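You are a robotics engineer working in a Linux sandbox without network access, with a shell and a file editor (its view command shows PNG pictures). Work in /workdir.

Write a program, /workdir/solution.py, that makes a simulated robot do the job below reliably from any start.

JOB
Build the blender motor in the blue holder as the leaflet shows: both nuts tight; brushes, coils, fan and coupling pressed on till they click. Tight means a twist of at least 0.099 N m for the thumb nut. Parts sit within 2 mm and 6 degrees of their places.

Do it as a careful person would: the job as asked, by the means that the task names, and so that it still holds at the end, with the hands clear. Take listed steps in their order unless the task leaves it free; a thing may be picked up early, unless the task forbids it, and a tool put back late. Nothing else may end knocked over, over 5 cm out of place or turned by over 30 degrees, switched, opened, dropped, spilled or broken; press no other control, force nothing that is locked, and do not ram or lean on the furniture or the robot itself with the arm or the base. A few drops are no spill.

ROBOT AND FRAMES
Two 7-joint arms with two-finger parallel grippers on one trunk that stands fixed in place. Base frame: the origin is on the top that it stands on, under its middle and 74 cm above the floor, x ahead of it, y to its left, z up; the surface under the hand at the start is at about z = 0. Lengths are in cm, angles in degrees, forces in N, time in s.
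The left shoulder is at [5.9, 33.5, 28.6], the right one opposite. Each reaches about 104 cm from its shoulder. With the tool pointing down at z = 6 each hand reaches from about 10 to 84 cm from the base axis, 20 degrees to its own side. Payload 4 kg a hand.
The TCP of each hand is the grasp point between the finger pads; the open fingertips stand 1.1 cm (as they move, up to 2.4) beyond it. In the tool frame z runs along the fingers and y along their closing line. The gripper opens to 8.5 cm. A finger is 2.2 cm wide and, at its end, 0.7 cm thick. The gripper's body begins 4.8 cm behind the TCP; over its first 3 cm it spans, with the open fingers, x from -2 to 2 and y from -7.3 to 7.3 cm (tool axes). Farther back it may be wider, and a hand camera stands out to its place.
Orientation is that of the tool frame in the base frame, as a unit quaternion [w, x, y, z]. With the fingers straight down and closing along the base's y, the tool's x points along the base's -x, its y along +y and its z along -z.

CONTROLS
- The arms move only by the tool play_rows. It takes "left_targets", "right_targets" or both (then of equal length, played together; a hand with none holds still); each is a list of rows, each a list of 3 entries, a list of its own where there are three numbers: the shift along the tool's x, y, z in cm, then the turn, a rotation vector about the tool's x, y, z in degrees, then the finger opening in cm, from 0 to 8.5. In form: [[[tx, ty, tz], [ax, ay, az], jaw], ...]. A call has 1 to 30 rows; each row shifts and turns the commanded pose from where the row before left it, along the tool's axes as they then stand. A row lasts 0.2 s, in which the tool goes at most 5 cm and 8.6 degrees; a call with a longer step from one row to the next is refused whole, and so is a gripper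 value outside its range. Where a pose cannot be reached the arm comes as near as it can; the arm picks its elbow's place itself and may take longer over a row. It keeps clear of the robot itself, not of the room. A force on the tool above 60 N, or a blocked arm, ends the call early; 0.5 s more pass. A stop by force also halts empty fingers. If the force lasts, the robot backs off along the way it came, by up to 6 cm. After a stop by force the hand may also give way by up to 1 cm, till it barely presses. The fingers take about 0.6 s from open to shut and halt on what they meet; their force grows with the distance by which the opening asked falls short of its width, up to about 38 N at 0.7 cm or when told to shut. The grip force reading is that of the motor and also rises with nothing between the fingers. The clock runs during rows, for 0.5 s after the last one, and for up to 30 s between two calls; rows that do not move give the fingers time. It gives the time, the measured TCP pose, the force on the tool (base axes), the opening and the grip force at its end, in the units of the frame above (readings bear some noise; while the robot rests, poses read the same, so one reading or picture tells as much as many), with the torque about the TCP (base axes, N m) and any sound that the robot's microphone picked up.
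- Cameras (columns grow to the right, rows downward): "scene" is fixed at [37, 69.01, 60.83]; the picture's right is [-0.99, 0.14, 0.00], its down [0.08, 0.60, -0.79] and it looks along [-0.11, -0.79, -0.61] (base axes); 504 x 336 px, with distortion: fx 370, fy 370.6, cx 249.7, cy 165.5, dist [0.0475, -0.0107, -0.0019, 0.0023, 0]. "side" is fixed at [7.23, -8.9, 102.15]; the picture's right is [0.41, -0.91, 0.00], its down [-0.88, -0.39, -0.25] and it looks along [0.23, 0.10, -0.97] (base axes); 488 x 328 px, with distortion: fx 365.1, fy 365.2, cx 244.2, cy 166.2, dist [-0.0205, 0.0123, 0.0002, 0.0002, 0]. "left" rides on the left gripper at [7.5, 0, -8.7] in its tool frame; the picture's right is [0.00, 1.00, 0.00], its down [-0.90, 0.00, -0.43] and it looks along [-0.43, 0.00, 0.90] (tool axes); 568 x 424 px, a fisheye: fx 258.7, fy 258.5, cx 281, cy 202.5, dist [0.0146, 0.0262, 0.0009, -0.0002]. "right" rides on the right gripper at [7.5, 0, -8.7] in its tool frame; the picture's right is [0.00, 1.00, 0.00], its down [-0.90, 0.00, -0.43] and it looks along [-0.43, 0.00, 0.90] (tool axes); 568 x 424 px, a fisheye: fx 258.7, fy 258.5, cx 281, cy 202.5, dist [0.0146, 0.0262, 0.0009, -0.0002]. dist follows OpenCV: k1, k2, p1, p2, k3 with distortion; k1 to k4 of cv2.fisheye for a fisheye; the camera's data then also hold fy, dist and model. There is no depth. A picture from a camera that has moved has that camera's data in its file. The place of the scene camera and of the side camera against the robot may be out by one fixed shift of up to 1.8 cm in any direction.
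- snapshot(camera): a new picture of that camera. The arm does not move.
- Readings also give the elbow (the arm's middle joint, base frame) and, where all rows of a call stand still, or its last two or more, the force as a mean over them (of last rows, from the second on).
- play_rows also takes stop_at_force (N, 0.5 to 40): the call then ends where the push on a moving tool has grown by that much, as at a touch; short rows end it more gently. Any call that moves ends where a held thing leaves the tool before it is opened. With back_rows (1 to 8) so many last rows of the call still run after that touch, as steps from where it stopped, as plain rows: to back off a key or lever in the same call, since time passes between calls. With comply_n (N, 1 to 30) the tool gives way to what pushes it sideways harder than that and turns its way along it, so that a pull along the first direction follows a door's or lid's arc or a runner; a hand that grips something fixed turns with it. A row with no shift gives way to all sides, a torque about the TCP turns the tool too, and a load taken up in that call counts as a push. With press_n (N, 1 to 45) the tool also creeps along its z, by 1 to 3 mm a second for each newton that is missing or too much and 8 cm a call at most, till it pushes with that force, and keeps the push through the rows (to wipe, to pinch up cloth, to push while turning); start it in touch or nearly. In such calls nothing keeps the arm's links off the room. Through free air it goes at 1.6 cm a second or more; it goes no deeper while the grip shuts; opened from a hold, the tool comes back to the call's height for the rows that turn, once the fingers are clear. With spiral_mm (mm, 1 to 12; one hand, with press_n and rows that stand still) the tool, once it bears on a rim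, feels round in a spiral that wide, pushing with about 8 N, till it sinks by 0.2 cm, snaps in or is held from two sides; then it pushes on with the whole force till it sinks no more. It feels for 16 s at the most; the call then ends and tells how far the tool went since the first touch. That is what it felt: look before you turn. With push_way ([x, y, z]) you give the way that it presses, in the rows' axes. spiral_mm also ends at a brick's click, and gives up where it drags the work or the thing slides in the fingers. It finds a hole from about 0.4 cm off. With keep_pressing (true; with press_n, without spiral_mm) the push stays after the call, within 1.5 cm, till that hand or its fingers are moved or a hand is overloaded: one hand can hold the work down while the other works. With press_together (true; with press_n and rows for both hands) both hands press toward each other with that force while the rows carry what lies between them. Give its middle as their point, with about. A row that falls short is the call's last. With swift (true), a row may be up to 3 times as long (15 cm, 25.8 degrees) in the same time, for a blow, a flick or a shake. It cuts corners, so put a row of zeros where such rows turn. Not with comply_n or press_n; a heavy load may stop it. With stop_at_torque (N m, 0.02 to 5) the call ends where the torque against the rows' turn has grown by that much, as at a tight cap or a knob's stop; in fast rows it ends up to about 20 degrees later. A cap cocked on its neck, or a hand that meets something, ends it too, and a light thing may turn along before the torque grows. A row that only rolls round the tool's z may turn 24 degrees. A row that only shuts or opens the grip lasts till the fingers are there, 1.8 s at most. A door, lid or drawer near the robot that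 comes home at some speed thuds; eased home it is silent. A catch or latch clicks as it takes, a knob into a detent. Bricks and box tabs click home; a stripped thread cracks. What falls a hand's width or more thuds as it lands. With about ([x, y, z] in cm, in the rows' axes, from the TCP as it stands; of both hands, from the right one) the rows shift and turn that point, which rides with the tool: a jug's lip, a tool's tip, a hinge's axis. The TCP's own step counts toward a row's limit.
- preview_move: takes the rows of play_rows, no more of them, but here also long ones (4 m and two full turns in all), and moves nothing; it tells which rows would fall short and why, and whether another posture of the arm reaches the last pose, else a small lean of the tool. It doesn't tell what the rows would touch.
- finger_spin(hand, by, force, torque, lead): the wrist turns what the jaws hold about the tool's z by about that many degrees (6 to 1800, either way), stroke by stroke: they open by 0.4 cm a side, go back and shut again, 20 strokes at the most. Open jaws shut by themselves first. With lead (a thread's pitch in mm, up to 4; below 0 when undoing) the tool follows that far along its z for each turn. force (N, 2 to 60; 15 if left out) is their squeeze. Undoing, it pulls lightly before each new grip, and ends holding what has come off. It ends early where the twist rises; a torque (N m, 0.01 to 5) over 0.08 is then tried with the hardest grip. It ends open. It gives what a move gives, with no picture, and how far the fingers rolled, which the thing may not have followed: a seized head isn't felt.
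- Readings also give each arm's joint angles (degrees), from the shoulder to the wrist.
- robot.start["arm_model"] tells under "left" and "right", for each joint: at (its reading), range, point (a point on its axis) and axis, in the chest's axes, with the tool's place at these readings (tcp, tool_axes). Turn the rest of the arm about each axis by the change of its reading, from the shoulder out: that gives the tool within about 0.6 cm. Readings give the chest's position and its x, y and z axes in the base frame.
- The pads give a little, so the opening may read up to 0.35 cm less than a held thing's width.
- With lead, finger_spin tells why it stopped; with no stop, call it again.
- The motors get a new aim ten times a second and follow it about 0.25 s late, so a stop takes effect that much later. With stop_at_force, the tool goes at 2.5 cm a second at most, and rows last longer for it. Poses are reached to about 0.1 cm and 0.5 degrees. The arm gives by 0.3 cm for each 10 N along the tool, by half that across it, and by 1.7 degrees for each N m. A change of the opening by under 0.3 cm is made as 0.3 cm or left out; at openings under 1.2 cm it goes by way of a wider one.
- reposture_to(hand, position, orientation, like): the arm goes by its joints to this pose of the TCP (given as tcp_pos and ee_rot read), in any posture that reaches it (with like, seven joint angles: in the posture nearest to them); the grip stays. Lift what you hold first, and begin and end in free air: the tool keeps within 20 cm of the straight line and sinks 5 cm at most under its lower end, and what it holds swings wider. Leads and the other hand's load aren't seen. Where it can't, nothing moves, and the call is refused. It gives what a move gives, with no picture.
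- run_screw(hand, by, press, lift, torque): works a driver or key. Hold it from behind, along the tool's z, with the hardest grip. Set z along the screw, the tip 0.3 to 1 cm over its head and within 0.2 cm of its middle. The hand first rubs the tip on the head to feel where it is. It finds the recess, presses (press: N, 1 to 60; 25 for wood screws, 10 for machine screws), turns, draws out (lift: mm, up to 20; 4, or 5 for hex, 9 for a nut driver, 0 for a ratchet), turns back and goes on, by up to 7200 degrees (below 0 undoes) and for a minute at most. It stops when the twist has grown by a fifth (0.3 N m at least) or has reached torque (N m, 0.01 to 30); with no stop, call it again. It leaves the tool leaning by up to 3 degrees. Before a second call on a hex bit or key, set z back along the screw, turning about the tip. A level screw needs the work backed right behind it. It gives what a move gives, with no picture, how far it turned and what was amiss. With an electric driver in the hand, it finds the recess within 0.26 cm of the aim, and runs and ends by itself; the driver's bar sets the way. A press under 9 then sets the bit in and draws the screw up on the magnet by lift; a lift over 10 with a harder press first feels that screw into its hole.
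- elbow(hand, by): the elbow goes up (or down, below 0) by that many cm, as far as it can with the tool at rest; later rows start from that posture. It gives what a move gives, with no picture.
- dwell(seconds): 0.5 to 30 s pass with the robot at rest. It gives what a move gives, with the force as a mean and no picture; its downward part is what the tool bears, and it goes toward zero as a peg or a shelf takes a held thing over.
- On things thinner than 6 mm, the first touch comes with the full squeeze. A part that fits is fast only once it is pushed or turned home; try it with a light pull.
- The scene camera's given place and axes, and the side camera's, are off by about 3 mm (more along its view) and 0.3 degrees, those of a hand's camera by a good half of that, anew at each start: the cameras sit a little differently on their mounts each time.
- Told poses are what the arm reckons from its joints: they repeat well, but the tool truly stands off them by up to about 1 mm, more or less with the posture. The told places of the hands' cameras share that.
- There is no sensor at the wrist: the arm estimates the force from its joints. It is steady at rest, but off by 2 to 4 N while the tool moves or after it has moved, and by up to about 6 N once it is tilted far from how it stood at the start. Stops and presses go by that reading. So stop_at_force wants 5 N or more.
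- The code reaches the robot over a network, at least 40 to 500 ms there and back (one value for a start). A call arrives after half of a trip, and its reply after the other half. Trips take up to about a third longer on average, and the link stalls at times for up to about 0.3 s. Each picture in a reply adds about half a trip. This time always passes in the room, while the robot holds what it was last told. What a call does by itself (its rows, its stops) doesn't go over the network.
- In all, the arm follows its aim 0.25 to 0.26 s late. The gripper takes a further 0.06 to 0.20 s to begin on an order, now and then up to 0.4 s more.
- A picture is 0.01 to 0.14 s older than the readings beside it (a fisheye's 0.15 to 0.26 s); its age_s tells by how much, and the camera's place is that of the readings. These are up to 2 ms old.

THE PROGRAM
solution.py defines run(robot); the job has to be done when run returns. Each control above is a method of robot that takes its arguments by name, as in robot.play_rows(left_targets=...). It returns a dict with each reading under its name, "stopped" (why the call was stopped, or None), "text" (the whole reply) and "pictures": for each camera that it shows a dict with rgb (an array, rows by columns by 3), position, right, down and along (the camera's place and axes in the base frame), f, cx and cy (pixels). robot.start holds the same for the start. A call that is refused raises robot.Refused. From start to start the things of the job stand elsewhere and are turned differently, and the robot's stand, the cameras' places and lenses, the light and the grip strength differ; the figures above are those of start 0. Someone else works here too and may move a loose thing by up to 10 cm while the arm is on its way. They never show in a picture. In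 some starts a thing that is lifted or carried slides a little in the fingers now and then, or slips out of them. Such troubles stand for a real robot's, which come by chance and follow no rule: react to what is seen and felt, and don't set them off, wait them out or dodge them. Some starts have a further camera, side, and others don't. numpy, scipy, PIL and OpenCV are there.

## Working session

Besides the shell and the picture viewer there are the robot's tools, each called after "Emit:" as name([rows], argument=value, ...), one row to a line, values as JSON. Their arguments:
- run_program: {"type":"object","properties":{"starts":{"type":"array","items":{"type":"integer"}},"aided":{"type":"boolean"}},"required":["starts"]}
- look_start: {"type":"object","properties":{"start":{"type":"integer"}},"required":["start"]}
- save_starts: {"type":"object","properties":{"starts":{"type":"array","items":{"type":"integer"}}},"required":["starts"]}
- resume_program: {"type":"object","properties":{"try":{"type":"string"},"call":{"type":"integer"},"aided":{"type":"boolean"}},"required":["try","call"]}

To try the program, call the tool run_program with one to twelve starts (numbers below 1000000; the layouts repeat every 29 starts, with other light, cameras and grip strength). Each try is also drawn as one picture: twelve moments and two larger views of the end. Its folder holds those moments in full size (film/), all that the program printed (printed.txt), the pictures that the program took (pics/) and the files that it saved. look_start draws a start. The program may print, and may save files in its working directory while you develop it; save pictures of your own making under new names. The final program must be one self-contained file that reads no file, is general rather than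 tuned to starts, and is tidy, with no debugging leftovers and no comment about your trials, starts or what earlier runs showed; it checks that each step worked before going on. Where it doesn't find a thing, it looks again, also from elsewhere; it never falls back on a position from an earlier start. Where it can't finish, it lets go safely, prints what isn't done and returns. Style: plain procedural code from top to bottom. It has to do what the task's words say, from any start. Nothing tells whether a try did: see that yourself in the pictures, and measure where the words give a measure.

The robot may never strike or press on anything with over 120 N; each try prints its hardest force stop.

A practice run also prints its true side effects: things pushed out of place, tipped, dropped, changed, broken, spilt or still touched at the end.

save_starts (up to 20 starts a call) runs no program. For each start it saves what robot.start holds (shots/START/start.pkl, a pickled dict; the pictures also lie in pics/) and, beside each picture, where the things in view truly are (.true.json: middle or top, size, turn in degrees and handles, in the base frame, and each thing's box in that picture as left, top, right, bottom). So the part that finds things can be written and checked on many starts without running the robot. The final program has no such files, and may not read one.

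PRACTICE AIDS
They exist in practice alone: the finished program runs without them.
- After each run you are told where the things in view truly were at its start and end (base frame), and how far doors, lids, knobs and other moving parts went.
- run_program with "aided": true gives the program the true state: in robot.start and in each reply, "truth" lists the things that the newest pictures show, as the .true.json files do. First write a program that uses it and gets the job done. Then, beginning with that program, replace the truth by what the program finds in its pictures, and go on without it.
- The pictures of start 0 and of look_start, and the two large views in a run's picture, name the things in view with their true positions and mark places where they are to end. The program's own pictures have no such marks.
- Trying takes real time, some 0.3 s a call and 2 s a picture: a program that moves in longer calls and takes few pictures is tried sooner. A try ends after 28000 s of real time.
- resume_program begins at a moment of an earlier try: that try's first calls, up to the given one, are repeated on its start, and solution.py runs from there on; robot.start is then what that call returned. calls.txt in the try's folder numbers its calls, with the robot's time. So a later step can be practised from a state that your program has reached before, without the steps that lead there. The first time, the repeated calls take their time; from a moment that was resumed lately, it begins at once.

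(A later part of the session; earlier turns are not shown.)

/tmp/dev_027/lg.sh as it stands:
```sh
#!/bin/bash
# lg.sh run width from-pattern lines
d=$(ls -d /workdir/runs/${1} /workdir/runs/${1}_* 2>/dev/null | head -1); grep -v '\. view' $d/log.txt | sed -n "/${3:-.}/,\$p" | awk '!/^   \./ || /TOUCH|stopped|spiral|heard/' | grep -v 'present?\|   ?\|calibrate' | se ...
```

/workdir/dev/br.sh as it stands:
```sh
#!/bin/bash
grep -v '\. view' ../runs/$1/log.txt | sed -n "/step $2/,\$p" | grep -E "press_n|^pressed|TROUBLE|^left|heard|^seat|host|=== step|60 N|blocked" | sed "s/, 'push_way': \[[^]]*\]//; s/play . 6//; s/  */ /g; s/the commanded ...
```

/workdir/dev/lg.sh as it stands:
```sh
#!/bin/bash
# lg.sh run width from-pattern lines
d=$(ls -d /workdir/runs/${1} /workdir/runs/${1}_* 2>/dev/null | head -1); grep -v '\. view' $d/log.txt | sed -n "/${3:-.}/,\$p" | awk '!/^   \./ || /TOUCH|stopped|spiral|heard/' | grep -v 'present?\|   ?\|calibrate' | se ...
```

```bash
cd /workdir/dev; for s in 1 7 13 2; do echo "--- $s"; ./br.sh 030_start$s brush 300 150 | sed '/step bridge/q' | head -42; done
```

```text
--- 1
=== step brush 0 call 471
left [0. 0.03 -0.01] mouth 0.4 0 0
=== step brush 1 call 505
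   T off [-0.03 -0.07 0.03] tilt 1 yaw 0.0 z [6.7, 8.3] | host [0. 1.9 0.6] tilt 2 [6.6, 7.2]
left [-0.01 0.02 0.03] mouth 1.0 0 0
   T off [-0.03 -0.07 0.03] tilt 1 yaw 0.0 z [6.7, 8.3] | host [0. 1.9 0.6] tilt 2 [6.6, 7.2]
   T off [-0.02 -0.15 -0.05] tilt 6 yaw 0.0 z [6.5, 8.3] | host [0. 1.9 0.4] tilt 6 [6.4, 7.5]
=== step brush 2 call 543
left [0.01 -0.04 0.05] mouth 0.4 0 0
=== step brush 3 call 580
   T off [-0.06 -0.12 0.19] tilt 2 yaw 0.0 z [6.8, 8.5] | host [0. -1.8 0.8] tilt 3 [6.6, 7.3]
left [0.05 0.05 0.07] mouth 1.0 0 0
   T off [-0.06 -0.12 0.19] tilt 2 yaw 0.0 z [6.8, 8.5] | host [0. -1.8 0.8] tilt 3 [6.6, 7.3]
   T off [-0.07 -0.13 0.11] tilt 0 yaw 0.0 z [6.7, 8.3] | host [0. -1.9 0.6] tilt 0 [6.7, 7.1]
=== step brush 4 call 616
 . 630 t1010 {'press_n': 10} [49.98 5.11 10.62] F [-1. 0. 9.] w 3.13 1.6 
   T off [0.05 -0.06 -0.07] tilt 2 yaw 0.0 z [6.6, 8.2] | host [-0.1 1.9 0.5] tilt 3 [6.5, 7.2]
 . 631 t1011 {'press_n': 20} [50.02 5.09 10.57] F [-3. 1. 20.] w 3.13 1.9 
   T off [0.15 -0.06 -0.07] tilt 2 yaw 0.0 z [6.5, 8.2] | host [-0. 1.9 0.5] tilt 3 [6.5, 7.2]
 . 632 t1013 {'press_n': 27} [50.01 5.07 10.47] F [-3. 1. 27.] w 3.15 3.7 heard: snap
   T off [0.15 -0.06 -0.17] tilt 1 yaw 0.0 z [6.5, 8.1] | host [-0. 1.9 0.5] tilt 1 [6.6, 7.1]
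   T off [0.05 -0.05 0.1] tilt 0 yaw 0.0 z [6.6, 8.2] | host [-0. 1.9 0.5] tilt 0 [6.7, 7.1]
=== step brush 5 call 639
=== step brush 0 call 639
 . 652 t1036 {'press_n': 10} [50. 4.99 10.58] F [-0. -2. 10.] w 3.08 0.5 
   T off [0.02 -0.15 -0.08] tilt 4 yaw 0.0 z [6.5, 8.2] | host [0. -1.9 0.5] tilt 4 [6.5, 7.3]
 . 653 t1038 {'press_n': 20} [50.04 4.95 10.53] F [-2. 0. 20.] w 3.15 3.1 
   T off [0.12 -0.15 -0.08] tilt 4 yaw 0.0 z [6.5, 8.2] | host [0. -1.9 0.5] tilt 4 [6.5, 7.2]
 . 654 t1040 {'press_n': 27} [50.1 4.96 10.44] F [-3. 1. 27.] w 3.2 5.3 heard: snap
   T off [0.12 -0.15 -0.18] tilt 2 yaw 0.0 z [6.5, 8.1] | host [0. -1.9 0.5] tilt 2 [6.5, 7.2]
   T off [-0.02 -0.04 -0.02] tilt 0 yaw 0.0 z [6.6, 8.2] | host [0. -1.9 0.5] tilt 0 [6.7, 7.1]
=== step brush 1 call 661
=== step bridge 0 call 661
--- 7
=== step brush 0 call 419
left [-0.02 0.02 -0.] mouth 0.4 0 0
=== step brush 1 call 462
   T off [0.03 0.03 0.03] tilt 1 yaw 0.0 z [6.7, 8.3] | host [0. 1.9 0.6] tilt 2 [6.6, 7.2]
left [-0. -0. 0.03] mouth 1.0 0 0
   T off [0.03 0.03 0.03] tilt 1 yaw 0.0 z [6.7, 8.3] | host [0. 1.9 0.6] tilt 2 [6.6, 7.2]
   T off [0.09 -0.02 -0.01] tilt 6 yaw 0.0 z [6.5, 8.3] | host [0. 1.9 0.4] tilt 6 [6.4, 7.5]
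=== step brush 2 call 497
left [-0.01 -0.01 -0.] mouth 0.4 0 0
=== step brush 3 call 528
left [-0.05 -0.02 0.01] mouth 0.4 0 0
=== step brush 4 call 566
   T off [0.03 0.06 0.08] tilt 1 yaw 0.0 z [6.8, 8.4] | host [-0. -1.8 0.7] tilt 6 [6.4, 7.5]
left [0.01 -0.05 0.08] mouth 1.0 0 0
   T off [0.03 0.06 0.08] tilt 1 yaw 0.0 z [6.8, 8.4] | host [-0. -1.8 0.7] tilt 6 [6.4, 7.5]
   T off [0.01 0.01 -0.02] tilt 0 yaw 0.0 z [6.7, 8.3] | host [-0. -1.8 0.6] tilt 0 [6.7, 7.1]
=== step brush 5 call 601
 . 618 t1036 {'press_n': 10} [45.08 9.93 10.65] F [-1. 0. 11.] w 3.17 1.1 
   T off [0.15 -0.19 -0.04] tilt 3 yaw -1.0 z [6.6, 8.3] | host [-0.1 1.9 0.5] tilt 2 [6.5, 7.2]
 . 619 t1038 {'press_n': 20} [45.1 9.9 10.62] F [2. 1. 20.] w 3.2 2.2 
   T off [0.15 -0.19 -0.04] tilt 3 yaw 0.0 z [6.6, 8.2] | host [-0.1 1.9 0.5] tilt 2 [6.5, 7.2]
 . 620 t1040 {'press_n': 27} [45.05 9.96 10.59] F [2. 0. 27.] w 3.23 4.1 
   T off [0.05 -0.09 -0.04] tilt 1 yaw 0.0 z [6.6, 8.2] | host [0. 1.8 0.6] tilt 2 [6.6, 7.1]
 . 621 t1042 {'press_n': 33} [45.1 9.95 10.52] F [2. 1. 34.] w 3.28 6.3 heard: snap
   T off [0.15 -0.09 -0.14] tilt 1 yaw 0.0 z [6.5, 8.1] | host [0. 1.9 0.5] tilt 1 [6.6, 7.1]
   T off [-0.09 -0.06 -0.12] tilt 0 yaw -1.0 z [6.6, 8.2] | host [0.1 1.9 0.5] tilt 0 [6.7, 7.1]
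=== step brush 6 call 628
=== step brush 0 call 628
 . 641 t1067 {'press_n': 10} [45.01 10.22 10.61] F [1. 2. 10.] w 3.17 0.9 
   T off [0.14 -0.11 -0.11] tilt 5 yaw -1.0 z [6.5, 8.2] | host [-0.1 -1.9 0.5] tilt 4 [6.5, 7.3]
 . 642 t1069 {'press_n': 20} [45.03 10.2 10.57] F [-1. 2. 20.] w 3.17 1.3 
   T off [0.14 -0.11 -0.21] tilt 5 yaw -1.0 z [6.5, 8.2] | host [-0. -1.9 0.4] tilt 4 [6.5, 7.2]
 . 643 t1071 {'press_n': 27} [45.06 10.17 10.49] F [-2. 1. 27.] w 3.2 3.3 heard: snap
   T off [0.14 -0.11 -0.21] tilt 2 yaw -1.0 z [6.4, 8.1] | host [-0. -1.9 0.5] tilt 2 [6.5, 7.2]
   T off [0.03 -0.02 -0.01] tilt 0 yaw -1.0 z [6.6, 8.2] | host [-0. -1.9 0.5] tilt 0 [6.7, 7.1]
=== step brush 1 call 650
=== step bridge 0 call 650
--- 13
=== step brush 0 call 410
left [0.02 -0.01 0.] mouth 0.4 0 0
=== step brush 1 call 450
   T off [0.03 -0.06 0.02] tilt 1 yaw -180.0 z [6.7, 8.3] | host [-0. 1.8 0.6] tilt 1 [6.6, 7.2]
left [-0.01 0.03 0.04] mouth 1.0 0 0
   T off [0.03 -0.06 0.02] tilt 1 yaw -180.0 z [6.7, 8.3] | host [-0. 1.8 0.6] tilt 1 [6.6, 7.2]
   T off [-0.04 0.02 -0.01] tilt 6 yaw -179.0 z [6.5, 8.3] | host [-0. 1.9 0.4] tilt 6 [6.4, 7.5]
=== step brush 2 call 492
left [0.03 -0.03 -0.03] mouth 0.4 0 0
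=== step brush 3 call 524
left [0.01 -0. 0.02] mouth 0.4 0 0
=== step brush 4 call 558
   T off [0.08 -0.09 0.07] tilt 1 yaw 0.0 z [6.9, 8.5] | host [0.1 -2. 0.8] tilt 6 [6.4, 7.5]
left [0.01 -0. 0.19] mouth 1.0 0 0
   T off [0.06 -0.07 0.08] tilt 1 yaw 0.0 z [6.9, 8.5] | host [0. -2. 0.8] tilt 7 [6.4, 7.5]
left [0.05 -0.01 0.18] mouth 1.0 0 0
   T off [0.05 -0.07 0.02] tilt 0 yaw 0.0 z [6.7, 8.3] | host [0. -1.9 0.6] tilt 0 [6.7, 7.1]
left [0.06 0.09 0.04] mouth 1.0 0.1 0
   T off [0.05 -0.07 0.02] tilt 0 yaw 0.0 z [6.7, 8.3] | host [0. -1.9 0.6] tilt 0 [6.7, 7.1]
   T off [0.06 0.01 0.01] tilt 0 yaw 0.0 z [6.7, 8.3] | host [0. -1.9 0.6] tilt 0 [6.7, 7.1]
=== step brush 5 call 609
 . 623 t969 {'press_n': 10} [55.16 10.04 10.6] F [-3. 2. 10.] w 3.08 0.7 
   T off [0.02 -0.03 -0.04] tilt 2 yaw -180.0 z [6.6, 8.2] | host [-0. 1.8 0.5] tilt 2 [6.5, 7.2]
 . 624 t971 {'press_n': 20} [55.19 9.96 10.56] F [-5. 3. 20.] w 3.12 2.1 
   T off [0.02 -0.03 -0.04] tilt 1 yaw -180.0 z [6.6, 8.2] | host [-0. 1.8 0.5] tilt 2 [6.5, 7.2]
 . 625 t973 {'press_n': 27} [55.17 10.03 10.49] F [-6. 2. 27.] w 3.15 3.1 heard: snap
   T off [0.02 -0.03 -0.14] tilt 2 yaw -180.0 z [6.5, 8.1] | host [-0. 1.8 0.5] tilt 2 [6.5, 7.1]
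   T off [-0.07 -0.03 -0.11] tilt 0 yaw -180.0 z [6.6, 8.2] | host [-0. 1.8 0.5] tilt 0 [6.7, 7.1]
=== step brush 6 call 632
=== step brush 0 call 632
 . 645 t996 {'press_n': 10} [55.06 9.91 10.56] F [-5. 2. 10.] w 3.12 1.2 
   T off [0.09 -0.06 -0.12] tilt 4 yaw 0.0 z [6.5, 8.2] | host [0. -1.9 0.5] tilt 4 [6.5, 7.3]
 . 646 t998 {'press_n': 20} [55.09 9.88 10.52] F [-7. 4. 20.] w 3.19 4.2 
   T off [0.09 -0.06 -0.12] tilt 3 yaw 0.0 z [6.5, 8.2] | host [0. -1.9 0.5] tilt 3 [6.5, 7.2]
 . 647 t1000 {'press_n': 27} [55.13 9.87 10.45] F [-9. 4. 27.] w 3.25 6.1 heard: snap
   T off [0.09 -0.06 -0.22] tilt 1 yaw 0.0 z [6.5, 8.1] | host [0. -1.9 0.5] tilt 2 [6.5, 7.2]
   T off [-0.1 0.05 -0.15] tilt 0 yaw 1.0 z [6.6, 8.2] | host [0. -1.8 0.5] tilt 0 [6.7, 7.1]
=== step brush 1 call 654
=== step bridge 0 call 654
--- 2
=== step brush 0 call 423
left [-0.05 0.02 -0.03] mouth 0.4 0 0
=== step brush 1 call 454
left [-0.01 0.02 0.04] mouth 0.4 0 0
=== step brush 2 call 491
   T off [0.01 -0.09 0.05] tilt 2 yaw 0.0 z [6.7, 8.4] | host [-0. 1.8 0.6] tilt 0 [6.7, 7.1]
left [0.02 0.05 0.01] mouth 1.0 0 0
   T off [0.01 -0.09 0.05] tilt 2 yaw 0.0 z [6.7, 8.4] | host [-0. 1.8 0.6] tilt 0 [6.7, 7.1]
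   T off [0.05 -0.03 0.17] tilt 2 yaw 0.0 z [6.6, 8.3] | host [-0. 1.9 0.6] tilt 2 [6.6, 7.2]
=== step brush 3 call 532
 . 553 t846 repo l 0 [54.91 23.44 13.18] F [-1. 1. -0.] w 0.0 29.8 [9 46 -1 72 -2 77 -72] stopped (left hand): the held thing left the tool; 
TROUBLE the brush slipped out
=== step brush 4 call 553
left [-0.01 -0.02 0.02] mouth 0.4 0 0
=== step brush 5 call 620
left [0.01 -0.04 0.03] mouth 0.4 0 0
=== step brush 6 call 656
   T off [-0.01 0.04 0.06] tilt 1 yaw 180.0 z [6.9, 8.5] | host [-0.01 -2. 0.8] tilt 7 [6.4, 7.5]
left [0.06 0.07 0.2] mouth 1.0 0 0
   T off [-0.06 0.03 0.03] tilt 2 yaw 180.0 z [6.7, 8.3] | host [-0. -1.9 0.6] tilt 5 [6.5, 7.4]
left [-0. -0.04 0.03] mouth 1.0 0 0
   T off [-0.06 0.03 0.03] tilt 2 yaw 180.0 z [6.7, 8.3] | host [-0. -1.9 0.6] tilt 5 [6.5, 7.4]
   T off [0.13 0.08 -0.05] tilt 0 yaw 180.0 z [6.7, 8.3] | host [-0.1 -1.9 0.6] tilt 0 [6.7, 7.1]
=== step brush 7 call 702
 . 719 t1069 {'press_n': 10} [50.01 4.81 10.63] F [-1. 0. 11.] w 3.12 1.7 
   T off [0.16 -0.03 0.01] tilt 4 yaw -1.0 z [6.6, 8.3] | host [0. 1.9 0.5] tilt 2 [6.6, 7.2]
 . 720 t1071 {'press_n': 20} [50. 4.81 10.59] F [-1. 0. 20.] w 3.16 3.5 
   T off [0.16 -0.03 0.01] tilt 3 yaw 0.0 z [6.6, 8.2] | host [0. 1.9 0.5] tilt 2 [6.6, 7.1]
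 . 721 t1073 {'press_n': 27} [50. 4.77 10.45] F [-2. 0. 27.] w 3.24 5.4 heard: snap, snap
   T off [0.16 -0.03 -0.09] tilt 2 yaw -1.0 z [6.4, 8.1] | host [0. 1.9 0.5] tilt 2 [6.5, 7.2]
   T off [0.02 0.04 -0.03] tilt 0 yaw -1.0 z [6.6, 8.2] | host [0. 1.9 0.5] tilt 0 [6.7, 7.1]
=== step brush 8 call 728
=== step brush 0 call 728
 . 741 t1094 {'press_n': 10} [49.96 5.08 10.5] F [-2. 2. 10.] w 3.08 0.0 
   T off [0.09 0.04 -0.17] tilt 3 yaw 179.0 z [6.4, 8.1] | host [-0. -1.9 0.4] tilt 3 [6.5, 7.2]
 . 742 t1096 {'press_n': 20} [49.98 5.09 10.47] F [-4. 3. 19.] w 3.16 2.2 
   T off [0.09 0.04 -0.17] tilt 3 yaw 180.0 z [6.4, 8.1] | host [-0. -1.9 0.4] tilt 3 [6.5, 7.2]
 . 743 t1098 {'press_n': 27} [49.98 4.99 10.46] F [-4. 3. 26.] w 3.16 3.4 
   T off [0.09 0.04 -0.17] tilt 2 yaw 180.0 z [6.4, 8.1] | host [-0. -1.9 0.5] tilt 3 [6.5, 7.2]
 . 744 t1100 {'press_n': 33} [50.01 5.09 10.45] F [-6. 3. 32.] w 3.24 5.6 
   T off [0.19 0.04 -0.17] tilt 2 yaw 180.0 z [6.4, 8.1] | host [-0.1 -1.9 0.5] tilt 2 [6.5, 7.2]
 . 745 t1101 {'press_n': 39} [50. 5.09 10.43] F [-6. 4. 40.] w 3.28 7.5 
```

```bash
cd /workdir/dev; grep -v '\. view' ../runs/030_start1/log.txt | sed -n '/step nut 1/,/step nut 2/p' | sed '/step nut 2/q' | grep -E "fing|truth|step" | sed 's/the commanded.*//; s/  */ /g' | cut -c1-330 | tail -22;  for s in 1 7 13 2; do echo "--- $s"; grep -v '\. view' ../runs/030_start$s/log.txt | sed -n '/step nut 0/,/step coil 0/p' | grep -E "fing|truth|step" | awk '/fing/{ s = ($0 ~ /twist/) ? "STOP" : "."; printf "%s", s; next} /truth/{ for(i=1;i<=NF;i++) if($i=="yaw") printf "%s ", $(i+1); next} {print ""; print}'; echo; done
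```

```text
truth thumb nut off [-0.03 -0.03 -0.52] tilt 0 yaw 52.0 z [9.0, 10.4] | host [2.2 0.01 5.3 ] tilt 0 [2.3, 6.5]
 . 871 t1571 fing l 0 {'by': 70, 'force': 38, 'torque': 0.11, 'lead': 0.8} [52.33 5.01 12.34] F [ 0. -0. -0.] w 2.16 0.1 fingers rolled: 70.0 | strokes: 2
truth thumb nut off [-0.03 -0.03 -0.52] tilt 0 yaw -19.0 z [9.0, 10.4] | host [2.2 0.01 5.3 ] tilt 0 [2.3, 6.5]
 . 873 t1582 fing l 0 {'by': 70, 'force': 38, 'torque': 0.11, 'lead': 0.8} [52.29 5.02 12.3 ] F [ 0. -0. 1.] w 2.12 0.0 fingers rolled: 70.0 | strokes: 2
truth thumb nut off [-0.03 -0.03 -0.52] tilt 0 yaw -83.0 z [9.0, 10.4] | host [2.2 0.01 5.3 ] tilt 0 [2.3, 6.5]
 . 875 t1592 fing l 0 {'by': 70, 'force': 38, 'torque': 0.11, 'lead': 0.8} [52.32 5.01 12.29] F [1. 0. 0.] w 2.16 0.1 fingers rolled: 70.0 | strokes: 2
truth thumb nut off [-0.03 -0.03 -0.52] tilt 0 yaw -154.0 z [9.0, 10.4] | host [2.2 0.01 5.3 ] tilt 0 [2.3, 6.5]
 . 877 t1602 fing l 0 {'by': 70, 'force': 38, 'torque': 0.11, 'lead': 0.8} [52.3 4.98 12.29] F [ 2. -0. -1.] w 2.07 0.0 fingers rolled: 70.0 | strokes: 2
truth thumb nut off [-0.03 -0.13 -0.52] tilt 0 yaw 143.0 z [9.0, 10.4] | host [ 2.3 -0.19 5.3 ] tilt 0 [2.3, 6.5]
 . 879 t1617 fing l 0 {'by': 70, 'force': 38, 'torque': 0.11, 'lead': 0.8} [52.4 5.02 12.28] F [ 0. -1. 0.] w 2.16 0.1 the twist at the wrist rose to the torque asked for fingers rolled: 2.0 | strokes: 2 | stopped: the twist at the wrist rose to the torque asked for
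truth thumb nut off [-0.03 -0.03 -0.52] tilt 0 yaw 126.0 z [9.0, 10.4] | host [2.2 0.01 5.3 ] tilt 0 [2.3, 6.5]
 . 881 t1630 fing l 0 {'by': 70, 'force': 38, 'torque': 0.11, 'lead': 0.8} [52.27 4.92 12.38] F [0. 1. 0.] w 2.0 0.1 the twist at the wrist rose to the torque asked for fingers rolled: 2.0 | strokes: 2 | stopped: the twist at the wrist rose to the torque asked for
truth thumb nut off [-0.03 -0.03 -0.52] tilt 0 yaw 117.0 z [9.0, 10.4] | host [2.3 0.01 5.3 ] tilt 0 [2.3, 6.5]
 . 883 t1644 fing l 0 {'by': 70, 'force': 38, 'torque': 0.14, 'lead': 0.8} [52.19 4.95 12.29] F [ 0. 1. -0.] w 2.07 0.0 the twist at the wrist rose to the torque asked for fingers rolled: 11.0 | strokes: 2 | stopped: the twist at the wrist rose to the torque asked for
truth thumb nut off [-0.03 -0.03 -0.52] tilt 0 yaw 110.0 z [9.0, 10.4] | host [2.2 0.01 5.3 ] tilt 0 [2.3, 6.5]
 . 885 t1658 fing l 0 {'by': 70, 'force': 38, 'torque': 0.14, 'lead': 0.8} [52.25 4.96 12.36] F [ 1. 0. -1.] w 2.07 0.1 the twist at the wrist rose to the torque asked for fingers rolled: 12.0 | strokes: 2 | stopped: the twist at the wrist rose to the torque asked for
truth thumb nut off [-0.03 -0.03 -0.52] tilt 0 yaw 106.0 z [9.0, 10.4] | host [2.3 0.01 5.3 ] tilt 0 [2.3, 6.5]
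truth thumb nut off [-0.03 -0.13 -0.52] tilt 0 yaw 83.0 z [9.0, 10.4] | host [ 2.3 -0.09 5.3 ] tilt 0 [2.3, 6.5]
truth thumb nut off [-0.03 -0.13 -0.52] tilt 0 yaw 79.0 z [9.0, 10.4] | host [ 2.3 -0.09 5.3 ] tilt 0 [2.3, 6.5]
truth thumb nut off [-0.03 -0.13 -0.52] tilt 0 yaw 78.0 z [9.0, 10.4] | host [ 2.3 -0.19 5.3 ] tilt 0 [2.3, 6.5]
truth thumb nut off [-0. -0.1 -0.02] tilt 0 yaw 78.0 z [9.0, 10.4] | host [ 2.3 -0.19 5.3 ] tilt 0 [2.3, 6.5]
=== step nut 2 call 903
--- 1

=== step nut 0 call 763
150.0 150.0 150.0 
=== step nut 1 call 799
.80.0 .10.0 .-60.0 .-128.0 .162.0 .96.0 .26.0 .-38.0 .-108.0 .-173.0 .116.0 .51.0 .-18.0 .-83.0 .-154.0 .142.0 .72.0 .7.0 .-63.0 .-128.0 .161.0 .97.0 .26.0 .-39.0 .-109.0 .-173.0 .116.0 .52.0 .-19.0 .-83.0 .-154.0 .143.0 STOP126.0 STOP117.0 STOP110.0 STOP106.0 83.0 79.0 78.0 78.0 
=== step nut 2 call 903

=== step nut 0 call 903
-105.0 -105.0 -105.0 
=== step nut 1 call 935
.-173.0 .117.0 .52.0 .-18.0 .-83.0 .-153.0 .141.0 .72.0 .6.0 .-64.0 .-128.0 .161.0 .97.0 .27.0 .-38.0 .-109.0 .-173.0 .117.0 .52.0 .-19.0 .-83.0 .-153.0 .142.0 .72.0 .6.0 .-64.0 .-128.0 .162.0 .97.0 .27.0 .-38.0 .-108.0 STOP-124.0 STOP-135.0 STOP-148.0 STOP-151.0 -170.0 -173.0 -174.0 -174.0 
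=== step nut 2 call 1035

=== step coil 0 call 1035

--- 7

=== step nut 0 call 748
-119.0 -119.0 -119.0 
=== step nut 1 call 784
.171.0 .101.0 .31.0 .-37.0 .-107.0 .-171.0 .119.0 .53.0 .-18.0 .-81.0 .-151.0 .144.0 .74.0 .7.0 .-63.0 .-126.0 .164.0 .98.0 .28.0 .-35.0 .-105.0 .-172.0 .118.0 .53.0 .-17.0 .-82.0 .-152.0 .144.0 .74.0 .9.0 .-61.0 .-125.0 STOP-142.0 STOP-151.0 STOP-157.0 STOP-162.0 -176.0 -178.0 180.0 180.0 
=== step nut 2 call 889

=== step nut 0 call 889
-115.0 -115.0 -115.0 
=== step nut 1 call 926
.175.0 .101.0 .31.0 .-37.0 .-107.0 .-171.0 .119.0 .55.0 .-15.0 .-81.0 .-151.0 .142.0 .72.0 .8.0 .-62.0 .-125.0 .164.0 .98.0 .28.0 .-35.0 .-105.0 .-172.0 .118.0 .55.0 .-15.0 .-81.0 .-151.0 .143.0 .74.0 .9.0 .-61.0 .-125.0 STOP-139.0 STOP-154.0 STOP-158.0 STOP-163.0 -173.0 -174.0 -176.0 -176.0 
=== step nut 2 call 1026

=== step coil 0 call 1026

--- 13

=== step nut 0 call 760
-136.0 -136.0 -136.0 
=== step nut 1 call 791
.154.0 .84.0 .12.0 .-58.0 .-128.0 .162.0 .95.0 .25.0 .-45.0 .-116.0 .174.0 .103.0 .33.0 .-37.0 .-107.0 .-174.0 .116.0 .47.0 .-24.0 .-93.0 .-164.0 .126.0 .56.0 .-13.0 .-83.0 .-153.0 .140.0 .70.0 .0.0 .-70.0 .-140.0 STOP-162.0 STOP-164.0 STOP-169.0 STOP-169.0 154.0 151.0 149.0 149.0 
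=== step nut 2 call 889

=== step nut 0 call 889
-136.0 -136.0 -136.0 
=== step nut 1 call 920
.153.0 .83.0 .12.0 .-58.0 .-127.0 .163.0 .95.0 .25.0 .-45.0 .-116.0 .175.0 .103.0 .33.0 .-37.0 .-107.0 .-174.0 .116.0 .49.0 .-22.0 .-91.0 .-162.0 .128.0 .58.0 .-12.0 .-82.0 .-152.0 .140.0 .70.0 .0.0 .-70.0 .-139.0 STOP-165.0 STOP-164.0 STOP-170.0 STOP-171.0 153.0 150.0 149.0 149.0 
=== step nut 2 call 1018

=== step coil 0 call 1018

--- 2

=== step nut 0 call 899
-136.0 -136.0 -136.0 
=== step nut 1 call 931
.153.0 .84.0 .13.0 .-57.0 .-127.0 .163.0 .97.0 .26.0 .-43.0 .-113.0 .177.0 .106.0 .37.0 .-34.0 .-104.0 .-172.0 .118.0 .51.0 .-19.0 .-84.0 .-154.0 .141.0 .71.0 .4.0 .-66.0 .-135.0 .154.0 .84.0 .13.0 .-57.0 .-127.0 STOP-156.0 STOP-162.0 STOP-169.0 STOP-169.0 165.0 160.0 158.0 158.0 
=== step nut 2 call 1029

=== step nut 0 call 1029
72.0 72.0 72.0 
=== step nut 1 call 1065
.6.0 .-64.0 .-134.0 .156.0 .86.0 .15.0 .-55.0 .-125.0 .165.0 .97.0 .27.0 .-39.0 .-109.0 .-174.0 .115.0 .46.0 .-25.0 .-94.0 .-166.0 .124.0 .54.0 .-15.0 .-82.0 .-152.0 .142.0 .72.0 .6.0 .-64.0 .-132.0 .158.0 .89.0 STOP45.0 STOP36.0 STOP28.0 STOP24.0 11.0 10.0 9.0 9.0 
=== step nut 2 call 1167

=== step coil 0 call 1167
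```

```bash
cd /workdir/dev; for s in 1 13 2; do echo "--- $s"; ./br.sh 030_start$s coil 300 150 | sed '/step fan/q' | head -52; done
```

```text
--- 1
=== step coil 0 call 1035
left [0. -0. -0.08] mouth 0.4 0 0
=== step coil 1 call 1070
   T off [-0.06 -0.05 0.05] tilt 1 yaw 13.0 z [8.6, 10.7] | host [0.01 2.2 1.5] tilt 0 [7.1, 9.4]
left [0.05 0.02 0.04] mouth 1.0 0 0
 . 1098 t2238 {'press_n': 12} [50.06 7.68 11.63] F [-2. 1. 11.] w 1.15 42.4 
   T off [0.02 -0.13 -0.03] tilt 1 yaw 13.0 z [8.6, 10.7] | host [0.1 2.1 1.4] tilt 0 [7.1, 9.4]
 . 1099 t2240 {'press_n': 18} [50.07 7.68 11.61] F [-4. 3. 18.] w 1.15 42.6 
   T off [0.01 -0.13 -0.01] tilt 1 yaw 13.0 z [8.6, 10.7] | host [0.1 2.1 1.4] tilt 0 [7.1, 9.4]
 . 1100 t2242 {'press_n': 24} [50.08 7.72 11.5] F [-3. 3. 23.] w 1.15 42.7 heard: snap
   T off [-0.01 -0.07 0.] tilt 0 yaw 14.0 z [8.5, 10.6] | host [0.11 2.2 1.3] tilt 0 [7.1, 9.4]
pressed [0.11 0.03 -0.06] True
   T off [-0.01 -0.07 0.] tilt 0 yaw 14.0 z [8.5, 10.6] | host [0.11 2.2 1.3] tilt 0 [7.1, 9.4]
   T off [-0.07 -0.05 -0.01] tilt 0 yaw 14.0 z [8.5, 10.6] | host [0.01 2.2 1.3] tilt 0 [7.1, 9.4]
=== step coil 2 call 1106
=== step coil 0 call 1106
left [0. -0.01 -0.05] mouth 0.4 0 0
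=== step coil 1 call 1142
left [0.01 0.01 -0.02] mouth 0.4 0 0
=== step coil 2 call 1173
   T off [0.02 -0.14 0.04] tilt 0 yaw 59.0 z [8.9, 10.9] | host [-0. -2.2 1.7] tilt 0 [7.1, 9.4]
left [-0.04 0.02 0.25] mouth 1.0 0 0
   T off [0.03 -0.17 0.07] tilt 0 yaw 59.0 z [8.6, 10.7] | host [-0. -2.2 1.5] tilt 0 [7.1, 9.4]
left [-0.07 0.04 0.02] mouth 1.0 0 0
 . 1214 t2395 {'press_n': 12} [50.11 2.33 11.6] F [-4. 1. 11.] w 1.2 43.0 
   T off [0.01 -0.08 -0.02] tilt 0 yaw 59.0 z [8.6, 10.7] | host [-0. -2.2 1.3] tilt 1 [7.0, 9.5]
 . 1215 t2396 {'press_n': 18} [50.07 2.41 11.49] F [-5. 1. 17.] w 1.2 42.7 heard: snap
   T off [-0.06 -0.05 -0.] tilt 0 yaw 59.0 z [8.5, 10.6] | host [-0.1 -2.1 1.3] tilt 1 [7.0, 9.4]
pressed [0.03 -0.08 -0.05] True
   T off [-0.06 -0.05 -0.] tilt 0 yaw 59.0 z [8.5, 10.6] | host [-0.1 -2.1 1.3] tilt 1 [7.0, 9.4]
   T off [-0.04 -0.16 0.06] tilt 0 yaw 59.0 z [8.5, 10.6] | host [-0. -2.2 1.3] tilt 0 [7.1, 9.4]
=== step coil 3 call 1221
=== step fan 0 call 1221
--- 13
=== step coil 0 call 1018
left [0.06 -0.04 0.] mouth 0.4 0 0
=== step coil 1 call 1052
   T off [0.04 -0.06 0.05] tilt 1 yaw 12.0 z [9.0, 11.1] | host [0.1 2. 1.8] tilt 0 [7.1, 9.4]
left [0.07 -0.03 0.34] mouth 1.0 0 0
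   T off [0.02 -0.08 0.04] tilt 1 yaw 12.0 z [9.0, 11.1] | host [0.1 1.9 1.8] tilt 0 [7.1, 9.4]
left [0.1 -0.06 0.36] mouth 1.0 0 0
   T off [0.07 -0.06 0.04] tilt 1 yaw 12.0 z [9.0, 11.1] | host [0.2 2. 1.8] tilt 0 [7.1, 9.4]
left [0.15 0.02 0.36] mouth 1.0 0.1 0
   T off [0.02 -0.05 0.04] tilt 1 yaw 12.0 z [9.0, 11.1] | host [0.2 1.8 1.8] tilt 0 [7.1, 9.4]
left [0.2 -0.19 0.36] mouth 1.0 -0.1 0
   T off [-0.01 -0.07 0.04] tilt 1 yaw 12.0 z [9.0, 11.1] | host [0.2 1.9 1.8] tilt 0 [7.1, 9.4]
left [0.22 -0.11 0.36] mouth 1.0 0 0
   T off [0. -0.07 0.03] tilt 1 yaw 12.0 z [9.0, 11.1] | host [0.19 2. 1.8] tilt 0 [7.1, 9.4]
left [0.21 -0.01 0.37] mouth 1.0 0.1 0
   T off [0.02 -0.08 0.03] tilt 1 yaw 12.0 z [9.0, 11.1] | host [0.3 1.8 1.8] tilt 0 [7.1, 9.4]
left [0.29 -0.2 0.37] mouth 1.0 -0.1 0
   T off [-0.02 -0.09 0.04] tilt 1 yaw 12.0 z [9.0, 11.1] | host [0.2 1.9 1.8] tilt 0 [7.1, 9.4]
left [0.23 -0.09 0.36] mouth 1.0 0 0.1
   T off [0. -0.11 0.05] tilt 1 yaw 12.0 z [9.0, 11.1] | host [0.4 1.9 1.8] tilt 0 [7.1, 9.4]
left [0.41 -0.07 0.35] mouth 1.0 0 -0.1
   T off [-0.01 -0.12 0.05] tilt 1 yaw 12.0 z [9.0, 11.1] | host [0.29 2.1 1.8] tilt 0 [7.1, 9.4]
left [0.32 0.14 0.35] mouth 1.0 0.2 0
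   T off [-0.01 -0.1 0.05] tilt 1 yaw 12.0 z [9.0, 11.1] | host [0.3 1.7 1.8] tilt 0 [7.1, 9.4]
left [0.32 -0.28 0.35] mouth 1.0 -0.2 0
TROUBLE the coil did not go in
=== step coil 2 call 1123
left [-0. -0. -0.03] mouth 0.4 0 0
   T off [-0.02 -0.04 -0.01] tilt 0 yaw 13.0 z [9.0, 11.1] | host [-0.01 2. 1.8] tilt 0 [7.1, 9.4]
left [0.03 -0.05 0.4] mouth 1.0 0 0
   T off [-0.02 -0.04 -0.02] tilt 1 yaw 13.0 z [9.0, 11.1] | host [-0. 2. 1.8] tilt 0 [7.1, 9.4]
left [0.04 -0.08 0.42] mouth 1.0 0 0
   T off [0.02 -0.01 0.01] tilt 1 yaw 13.0 z [8.6, 10.7] | host [0.1 2.2 1.5] tilt 0 [7.1, 9.4]
left [0.11 0.09 0.09] mouth 1.0 0.1 0
 . 1178 t2278 {'press_n': 12} [55.06 12.66 11.62] F [-3. 4. 13.] w 1.16 43.8 
   T off [0.01 -0.01 -0.05] tilt 1 yaw 13.0 z [8.6, 10.7] | host [0.1 2.2 1.4] tilt 0 [7.1, 9.4]
 . 1179 t2280 {'press_n': 18} [55.1 12.68 11.51] F [-3. 5. 18.] w 1.16 43.8 heard: snap
   T off [-0.01 -0.05 -0.04] tilt 0 yaw 13.0 z [8.5, 10.6] | host [0.1 2.2 1.3] tilt 0 [7.1, 9.4]
pressed [0.13 0.13 -0.02] True
   T off [-0.01 -0.05 -0.04] tilt 0 yaw 13.0 z [8.5, 10.6] | host [0.1 2.2 1.3] tilt 0 [7.1, 9.4]
   T off [0.03 -0.01 -0.] tilt 0 yaw 13.0 z [8.5, 10.6] | host [0.1 2.2 1.3] tilt 0 [7.1, 9.4]
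=== step coil 3 call 1185
=== step coil 0 call 1185
left [0.04 0.04 -0.03] mouth 0.4 0 0
=== step coil 1 call 1221
   T off [0.11 -0.05 0.04] tilt 1 yaw 13.0 z [9.0, 11.1] | host [0.11 -2.3 1.8] tilt 0 [7.1, 9.4]
left [-0.03 -0.01 0.35] mouth 1.0 0 0
   T off [0.03 -0.07 0.01] tilt 1 yaw 13.0 z [9.0, 11.1] | host [0.01 -2.3 1.8] tilt 0 [7.1, 9.4]
left [-0.04 0.01 0.38] mouth 1.0 0 0
   T off [0.06 -0.03 0.02] tilt 1 yaw 13.0 z [8.9, 11.0] | host [0.01 -2.1 1.7] tilt 0 [7.1, 9.4]
left [-0.07 0.17 0.27] mouth 1.0 0.1 0
   T off [0.07 -0.01 0.01] tilt 1 yaw 13.0 z [9.0, 11.1] | host [0.01 -2.3 1.8] tilt 0 [7.1, 9.4]
--- 2
=== step coil 0 call 1167
left [-0.06 0.05 0.05] mouth 0.4 0 0
=== step coil 1 call 1201
   T off [-0.01 -0.08 0.04] tilt 1 yaw 43.0 z [9.0, 11.1] | host [0.01 2.3 1.8] tilt 0 [7.1, 9.4]
left [0.06 -0.04 0.36] mouth 1.0 0 0
   T off [0.03 -0.1 0.03] tilt 1 yaw 43.0 z [9.0, 11.1] | host [-0.1 2.3 1.8] tilt 0 [7.1, 9.4]
left [0.04 -0.03 0.37] mouth 1.0 0 0
   T off [0.04 -0.1 0.02] tilt 1 yaw 43.0 z [9.0, 11.1] | host [-0.1 2.2 1.8] tilt 0 [7.1, 9.4]
left [0.04 0.07 0.38] mouth 1.0 0.1 0
   T off [0.01 -0.05 0.06] tilt 0 yaw 43.0 z [9.0, 11.1] | host [-0.1 2.4 1.8] tilt 0 [7.1, 9.4]
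left [0.06 -0.18 0.34] mouth 1.0 -0.1 0
   T off [0.01 -0.05 0.03] tilt 0 yaw 43.0 z [9.0, 11.1] | host [-0.1 2.3 1.8] tilt 0 [7.1, 9.4]
left [0.09 -0.09 0.36] mouth 1.0 0 0
   T off [0.03 -0.01 0.05] tilt 0 yaw 43.0 z [9.0, 11.1] | host [-0.1 2.2 1.8] tilt 0 [7.1, 9.4]
left [0.06 -0.03 0.35] mouth 1.0 0.1 0
   T off [0.06 -0.03 0.03] tilt 0 yaw 43.0 z [9.0, 11.1] | host [-0.1 2.4 1.8] tilt 0 [7.1, 9.4]
left [0.03 -0.21 0.37] mouth 1.0 -0.1 0
   T off [0.06 -0.02 0.02] tilt 0 yaw 43.0 z [9.0, 11.1] | host [0. 2.3 1.8] tilt 0 [7.1, 9.4]
left [-0.06 -0.12 0.37] mouth 1.0 0 0.1
   T off [0.05 -0.11 0.03] tilt 0 yaw 43.0 z [9.0, 11.1] | host [-0.2 2.4 1.8] tilt 0 [7.1, 9.4]
left [0.15 -0.13 0.36] mouth 1.0 0 -0.1
   T off [0.01 -0.12 0.06] tilt 0 yaw 43.0 z [9.0, 11.1] | host [-0.1 2.2 1.8] tilt 0 [7.1, 9.4]
left [0.08 0.08 0.34] mouth 1.0 0.2 0
   T off [0.02 -0.1 0.06] tilt 0 yaw 43.0 z [9.0, 11.1] | host [-0.1 2.6 1.8] tilt 0 [7.1, 9.4]
left [0.07 -0.34 0.34] mouth 1.0 -0.2 0
TROUBLE the coil did not go in
=== step coil 2 call 1271
left [-0.02 -0.01 0.02] mouth 0.4 0 0
   T off [-0.07 -0.11 0.06] tilt 1 yaw 44.0 z [8.6, 10.7] | host [0.1 2.2 1.5] tilt 0 [7.1, 9.4]
left [-0.01 0.05 0.03] mouth 1.0 0 0
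 . 1314 t2396 {'press_n': 12} [50.03 2.22 11.45] F [-2. 1. 10.] w 1.16 36.9 heard: snap
   T off [-0.07 -0.04 0.01] tilt 1 yaw 44.0 z [8.5, 10.6] | host [0.1 2.1 1.2] tilt 1 [7.0, 9.5]
pressed [0.1 -0.12 -0.07] True
   T off [-0.07 -0.04 0.01] tilt 1 yaw 44.0 z [8.5, 10.6] | host [0.1 2.1 1.2] tilt 1 [7.0, 9.5]
   T off [0.04 -0.04 -0.01] tilt 0 yaw 44.0 z [8.5, 10.6] | host [0. 2.1 1.3] tilt 0 [7.1, 9.4]
=== step coil 3 call 1320
=== step coil 0 call 1320
 . 1338 t2429 repo l 0 [34.46 4.55 20.03] F [-0. 0. -2.] w 0.0 26.1 [37 30 -9 89 2 76 -11] stopped (left hand): the held thing left the tool; 
TROUBLE the coil slipped out
=== step coil 1 call 1338
left [0.03 0.05 0.01] mouth 0.4 0 0
=== step coil 2 call 1444
left [-0.06 -0.01 0.03] mouth 0.4 0 0
=== step coil 3 call 1473
left [0.03 0.04 0.04] mouth 0.4 0 0
=== step coil 4 call 1502
left [-0.03 -0.02 -0.] mouth 0.4 0 0
=== step coil 5 call 1531
left [-0.01 0.01 -0.01] mouth 0.4 0 0
=== step coil 6 call 1560
left [-0. 0.02 0.01] mouth 0.4 0 0
=== step coil 7 call 1589
```

```bash
cd /workdir/dev; ./lg.sh 030_start7 190 'step coil 0' 90 | grep -v "^truth" | head -70
```

```text
=== step coil 0 call 1026
plan coil None
plan coil ('left', [0.06, 0 , 90 , 0 , 1. , 0.9]), 'to', [50., 23., 1.]), [1., 0., 0.]))
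fit coil [182, 183] [55.73 9.88 0.61] moved [-0.01 0.04 0.] [-0.81 0 0.] q 0.65
fit coil [182, 183, 184] [55.72 9.88 0.61] moved [-0.01 0 0.] [0.42 0 -0.] q 0.581
slid? [-0.01 -0.02 0.1] [[0.47 1.19]] 0.39
grip coil 185 moved [-0.06 0 -0.] q 0.382 | wide [-0.06 0.02 0.01] [0 1.19 -0.02] q 0.395 | true [0.04 0.07 0.03] 90
slid? [-0.02 -0.01 -0.02] [[0.43 -0.12]] 0.528
grip coil 187 moved [0.01 0.01 0.] q 0.482 | wide [-0.06 0.02 0.1] [0 0.54 0.03] q 0.516 | true [0.08 0.04 0.02] 90
left [-0.02 -0.02 -0.02] mouth 0.4 0 0
fit coil [188, 189] [50.46 22.84 0.61] moved [-0.01 -0.08 -0.] [0.47 0 0.] q 0.687
=== step coil 1 call 1057
plan coil ('right', [12.04, 0 , 60 , -0.2 , 0.53, 0.9]), 'to', [51., 22., -0.]), [0., 0., 1.]))
fit coil [190, 191] [50.46 22.75 0.61] moved [0 -0.09 -0.] [-0.54 0 0.] q 0.602
fit coil [190, 191, 192] [50.43 22.75 0.61] moved [-0.03 0 -0.] [0.51 0 0.] q 0.587
slid? [0 0 0.15] [[-0.06 2.59]] 0.423
grip coil 193 moved [-0.03 0 -0.] q 0.409 | wide [-0.1 0 -0.14] [0 -2.1 0.] q 0.462 | true [-0.08 -0.05 0.02] 90
slid? [-0.02 -0.01 -0.08] [[-0.46 0.72]] 0.343
grip coil 195 moved [-0.02 0 -0.] q 0.291 | wide [-0.05 -0.02 0.03] [0.01 -1.46 0.02] q 0.349 | true [0.03 0.05 0.03] 0
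left [0 -0.03 -0.03] mouth 0.4 0 0
fit coil [196, 197] [50.98 21.89 -0.03] moved [-0.02 -0.11 -0.] [0 0 -0.61] q 0.642
=== step coil 2 call 1097
plan coil ('left', [1.28, 0 , 0 , 0.45, 0.82, 0.9]), 'to', [45., 8., 8.]), [0., 0., 1.]))
fit coil [198, 199] [50.99 22.04 -0.03] moved [0.01 0.15 -0.] [0 0 0.42] q 0.763
fit coil [198, 199, 200] [50.98 22.03 -0.03] moved [-0.01 -0.01 0.] [0 0 0.16] q 0.702
slid? [-0.02 -0.03 0.03] [[0.85 0.38]] 0.523
grip coil 201 moved [-0.02 0 -0.] q 0.412 | wide [-0.02 0.05 -0.02] [0.03 -1.29 -0.] q 0.535 | true [0 0.11 0.01] 0
slid? [-0.05 0.01 0.01] [[1.01 0.15]] 0.65
grip coil 203 moved [0 0.01 0.] q 0.485 | wide [-0.04 0.05 0.02] [0.01 -1.37 -0.] q 0.652 | true [0.05 0.05 -0.05] 0
fit holder [202, 203] [45.11 10 0.] moved [0.08 -0.07 0.] [0 0 0.05] q 0.674
 . 1130 t2395 play l 3 {'stop_at_force': 5} [45.17 7.33 12.02] F [2. 0 1.] w 1.2 40.0 3 : TOUCH; 
left [0.08 -0.06 0.4] mouth 1.0 0 0
slid? [-0.02 0.01 0.01] [[0.51 0.16]] 0.582
grip coil 205 moved [-0.01 0.01 0.] q 0.499 | wide [-0.03 0.04 0.01] [0.01 -1.15 -0.] q 0.628 | true [0.07 0.05 -0.05] 1
fit holder [204, 205] [45.09 10.01 0.] moved [-0.02 0.01 0.] [0 0 0.] q 0.68
 . 1139 t2405 play l 3 {'stop_at_force': 5} [45.11 7.42 11.66] F [3. 0 2.] w 1.2 40.1 3 : TOUCH; 
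left [0.03 0.03 0.04] mouth 1.0 0 0
 . 1141 t2409 play l 6 {'press_n': 18, } [45.14 7.31 11.5] F [0 2. 18.] w 1.2 39.7 heard: snap
pressed [0.06 -0.08 -0.07] True
fit coil [206, 207] [45.15 7.89 8.48] moved [0.05 0.03 -0.02] [0 0 -0.13] q 0.664
=== step coil 3 call 1147
=== step coil 0 call 1147
plan coil None
plan coil ('right', [9.58, 0 , 120 , 0.75, 0.6 , 0.9]), 'to', [54., 30., 1.]), [1., 0., 0.]))
fit coil [208, 209] [4.65 7.14 0.61] moved [0 0.01 0.] [0.49 0 0.] q 0.628
fit coil [208, 209, 210] [4.65 7.15 0.61] moved [0 0.01 0.] [0.02 0 0.] q 0.538
slid? [0 0.01 0.05] [[0.18 0.27]] 0.336
grip coil 211 moved [-0.02 0 -0.] q 0.336 | wide [0.08 0.01 -0.08] [-0.01 -3.39 0.01] q 0.346 | true [-0.02 0.02 -0.09] 90
slid? [0 -0.01 0.05] [[0.06 0.31]] 0.381
grip coil 213 moved [-0.02 0 -0.] q 0.384 | wide [-0.04 0 0.02] [-0.01 1.17 0.01] q 0.376 | true [0.04 -0.03 -0.03] 90
left [-0.05 -0.03 -0.02] mouth 0.4 0 0
fit coil [214, 215] [53.89 29.92 0.61] moved [-0.11 -0.03 0.] [-0.37 0 0.] q 0.613
=== step coil 1 call 1186
plan coil ('left', [11.98, 0 , 60 , -0.2 , 0.53, 0.9]), 'to', [57., 34., -0.]), [0., 0., 1.]))
fit coil [216, 217] [53.86 29.91 0.61] moved [-0.02 0 0.] [-0.35 0 0.] q 0.748
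fit coil [216, 217, 218] [53.9 29.9 0.61] moved [0.04 -0.01 0.] [0.59 0 -0.] q 0.69
slid? [-0.03 0 0.03] [[-0.57 0.53]] 0.637
grip coil 219 moved [-0.03 -0.01 -0.] q 0.568 | wide [-0.03 -0.03 0.] [-0.01 -0.13 -0.02] q 0.64 | true [0.08 -0.13 -0.02] 90
slid? [0.02 0 -0.] [[-0.45 0.04]] 0.413
grip coil 221 moved [0 -0.01 -0.] q 0.361 | wide [0.05 -0.03 -0.21] [-0.02 -5.17 -0.02] q 0.499 | true [0.09 -0.05 0.03] 1
left [0.02 0.02 0.06] mouth 0.4 0 0
fit coil [222, 223] [57.12 34.06 -0.03] moved [0.12 0.06 0.] [0 0 -1.04] q 0.768
=== step coil 2 call 1225
plan coil ('left', [1.33, 0 , 0 , -0.45, 0.82, 0.9]), 'to', [45., 12., 9.]), [0., 0., 1.]))
fit coil [224, 225] [57.04 34.07 -0.03] moved [-0.08 0.01 0.] [0 0 -0.01] q 0.775
fit coil [224, 225, 226] [57.03 34.07 -0.03] moved [0 0 0.] [0 0 0.01] q 0.754
slid? [-0.01 0.02 0.06] [[-0.45 0.76]] 0.54
grip coil 227 moved [-0.04 -0.01 -0.] q 0.512 | wide [-0.08 -0.02 0.05] [-0.01 -0.43 0.] q 0.562 | true [0 -0.01 -0.02] 0
slid? [0.02 0.01 -0.01] [[-0.38 -0.07]] 0.716
grip coil 229 moved [0 -0.01 0.] q 0.69 | wide [-0.08 -0.01 0.09] [0.01 -1.08 0.] q 0.708 | true [0.06 -0.01 -0.05] 0
```

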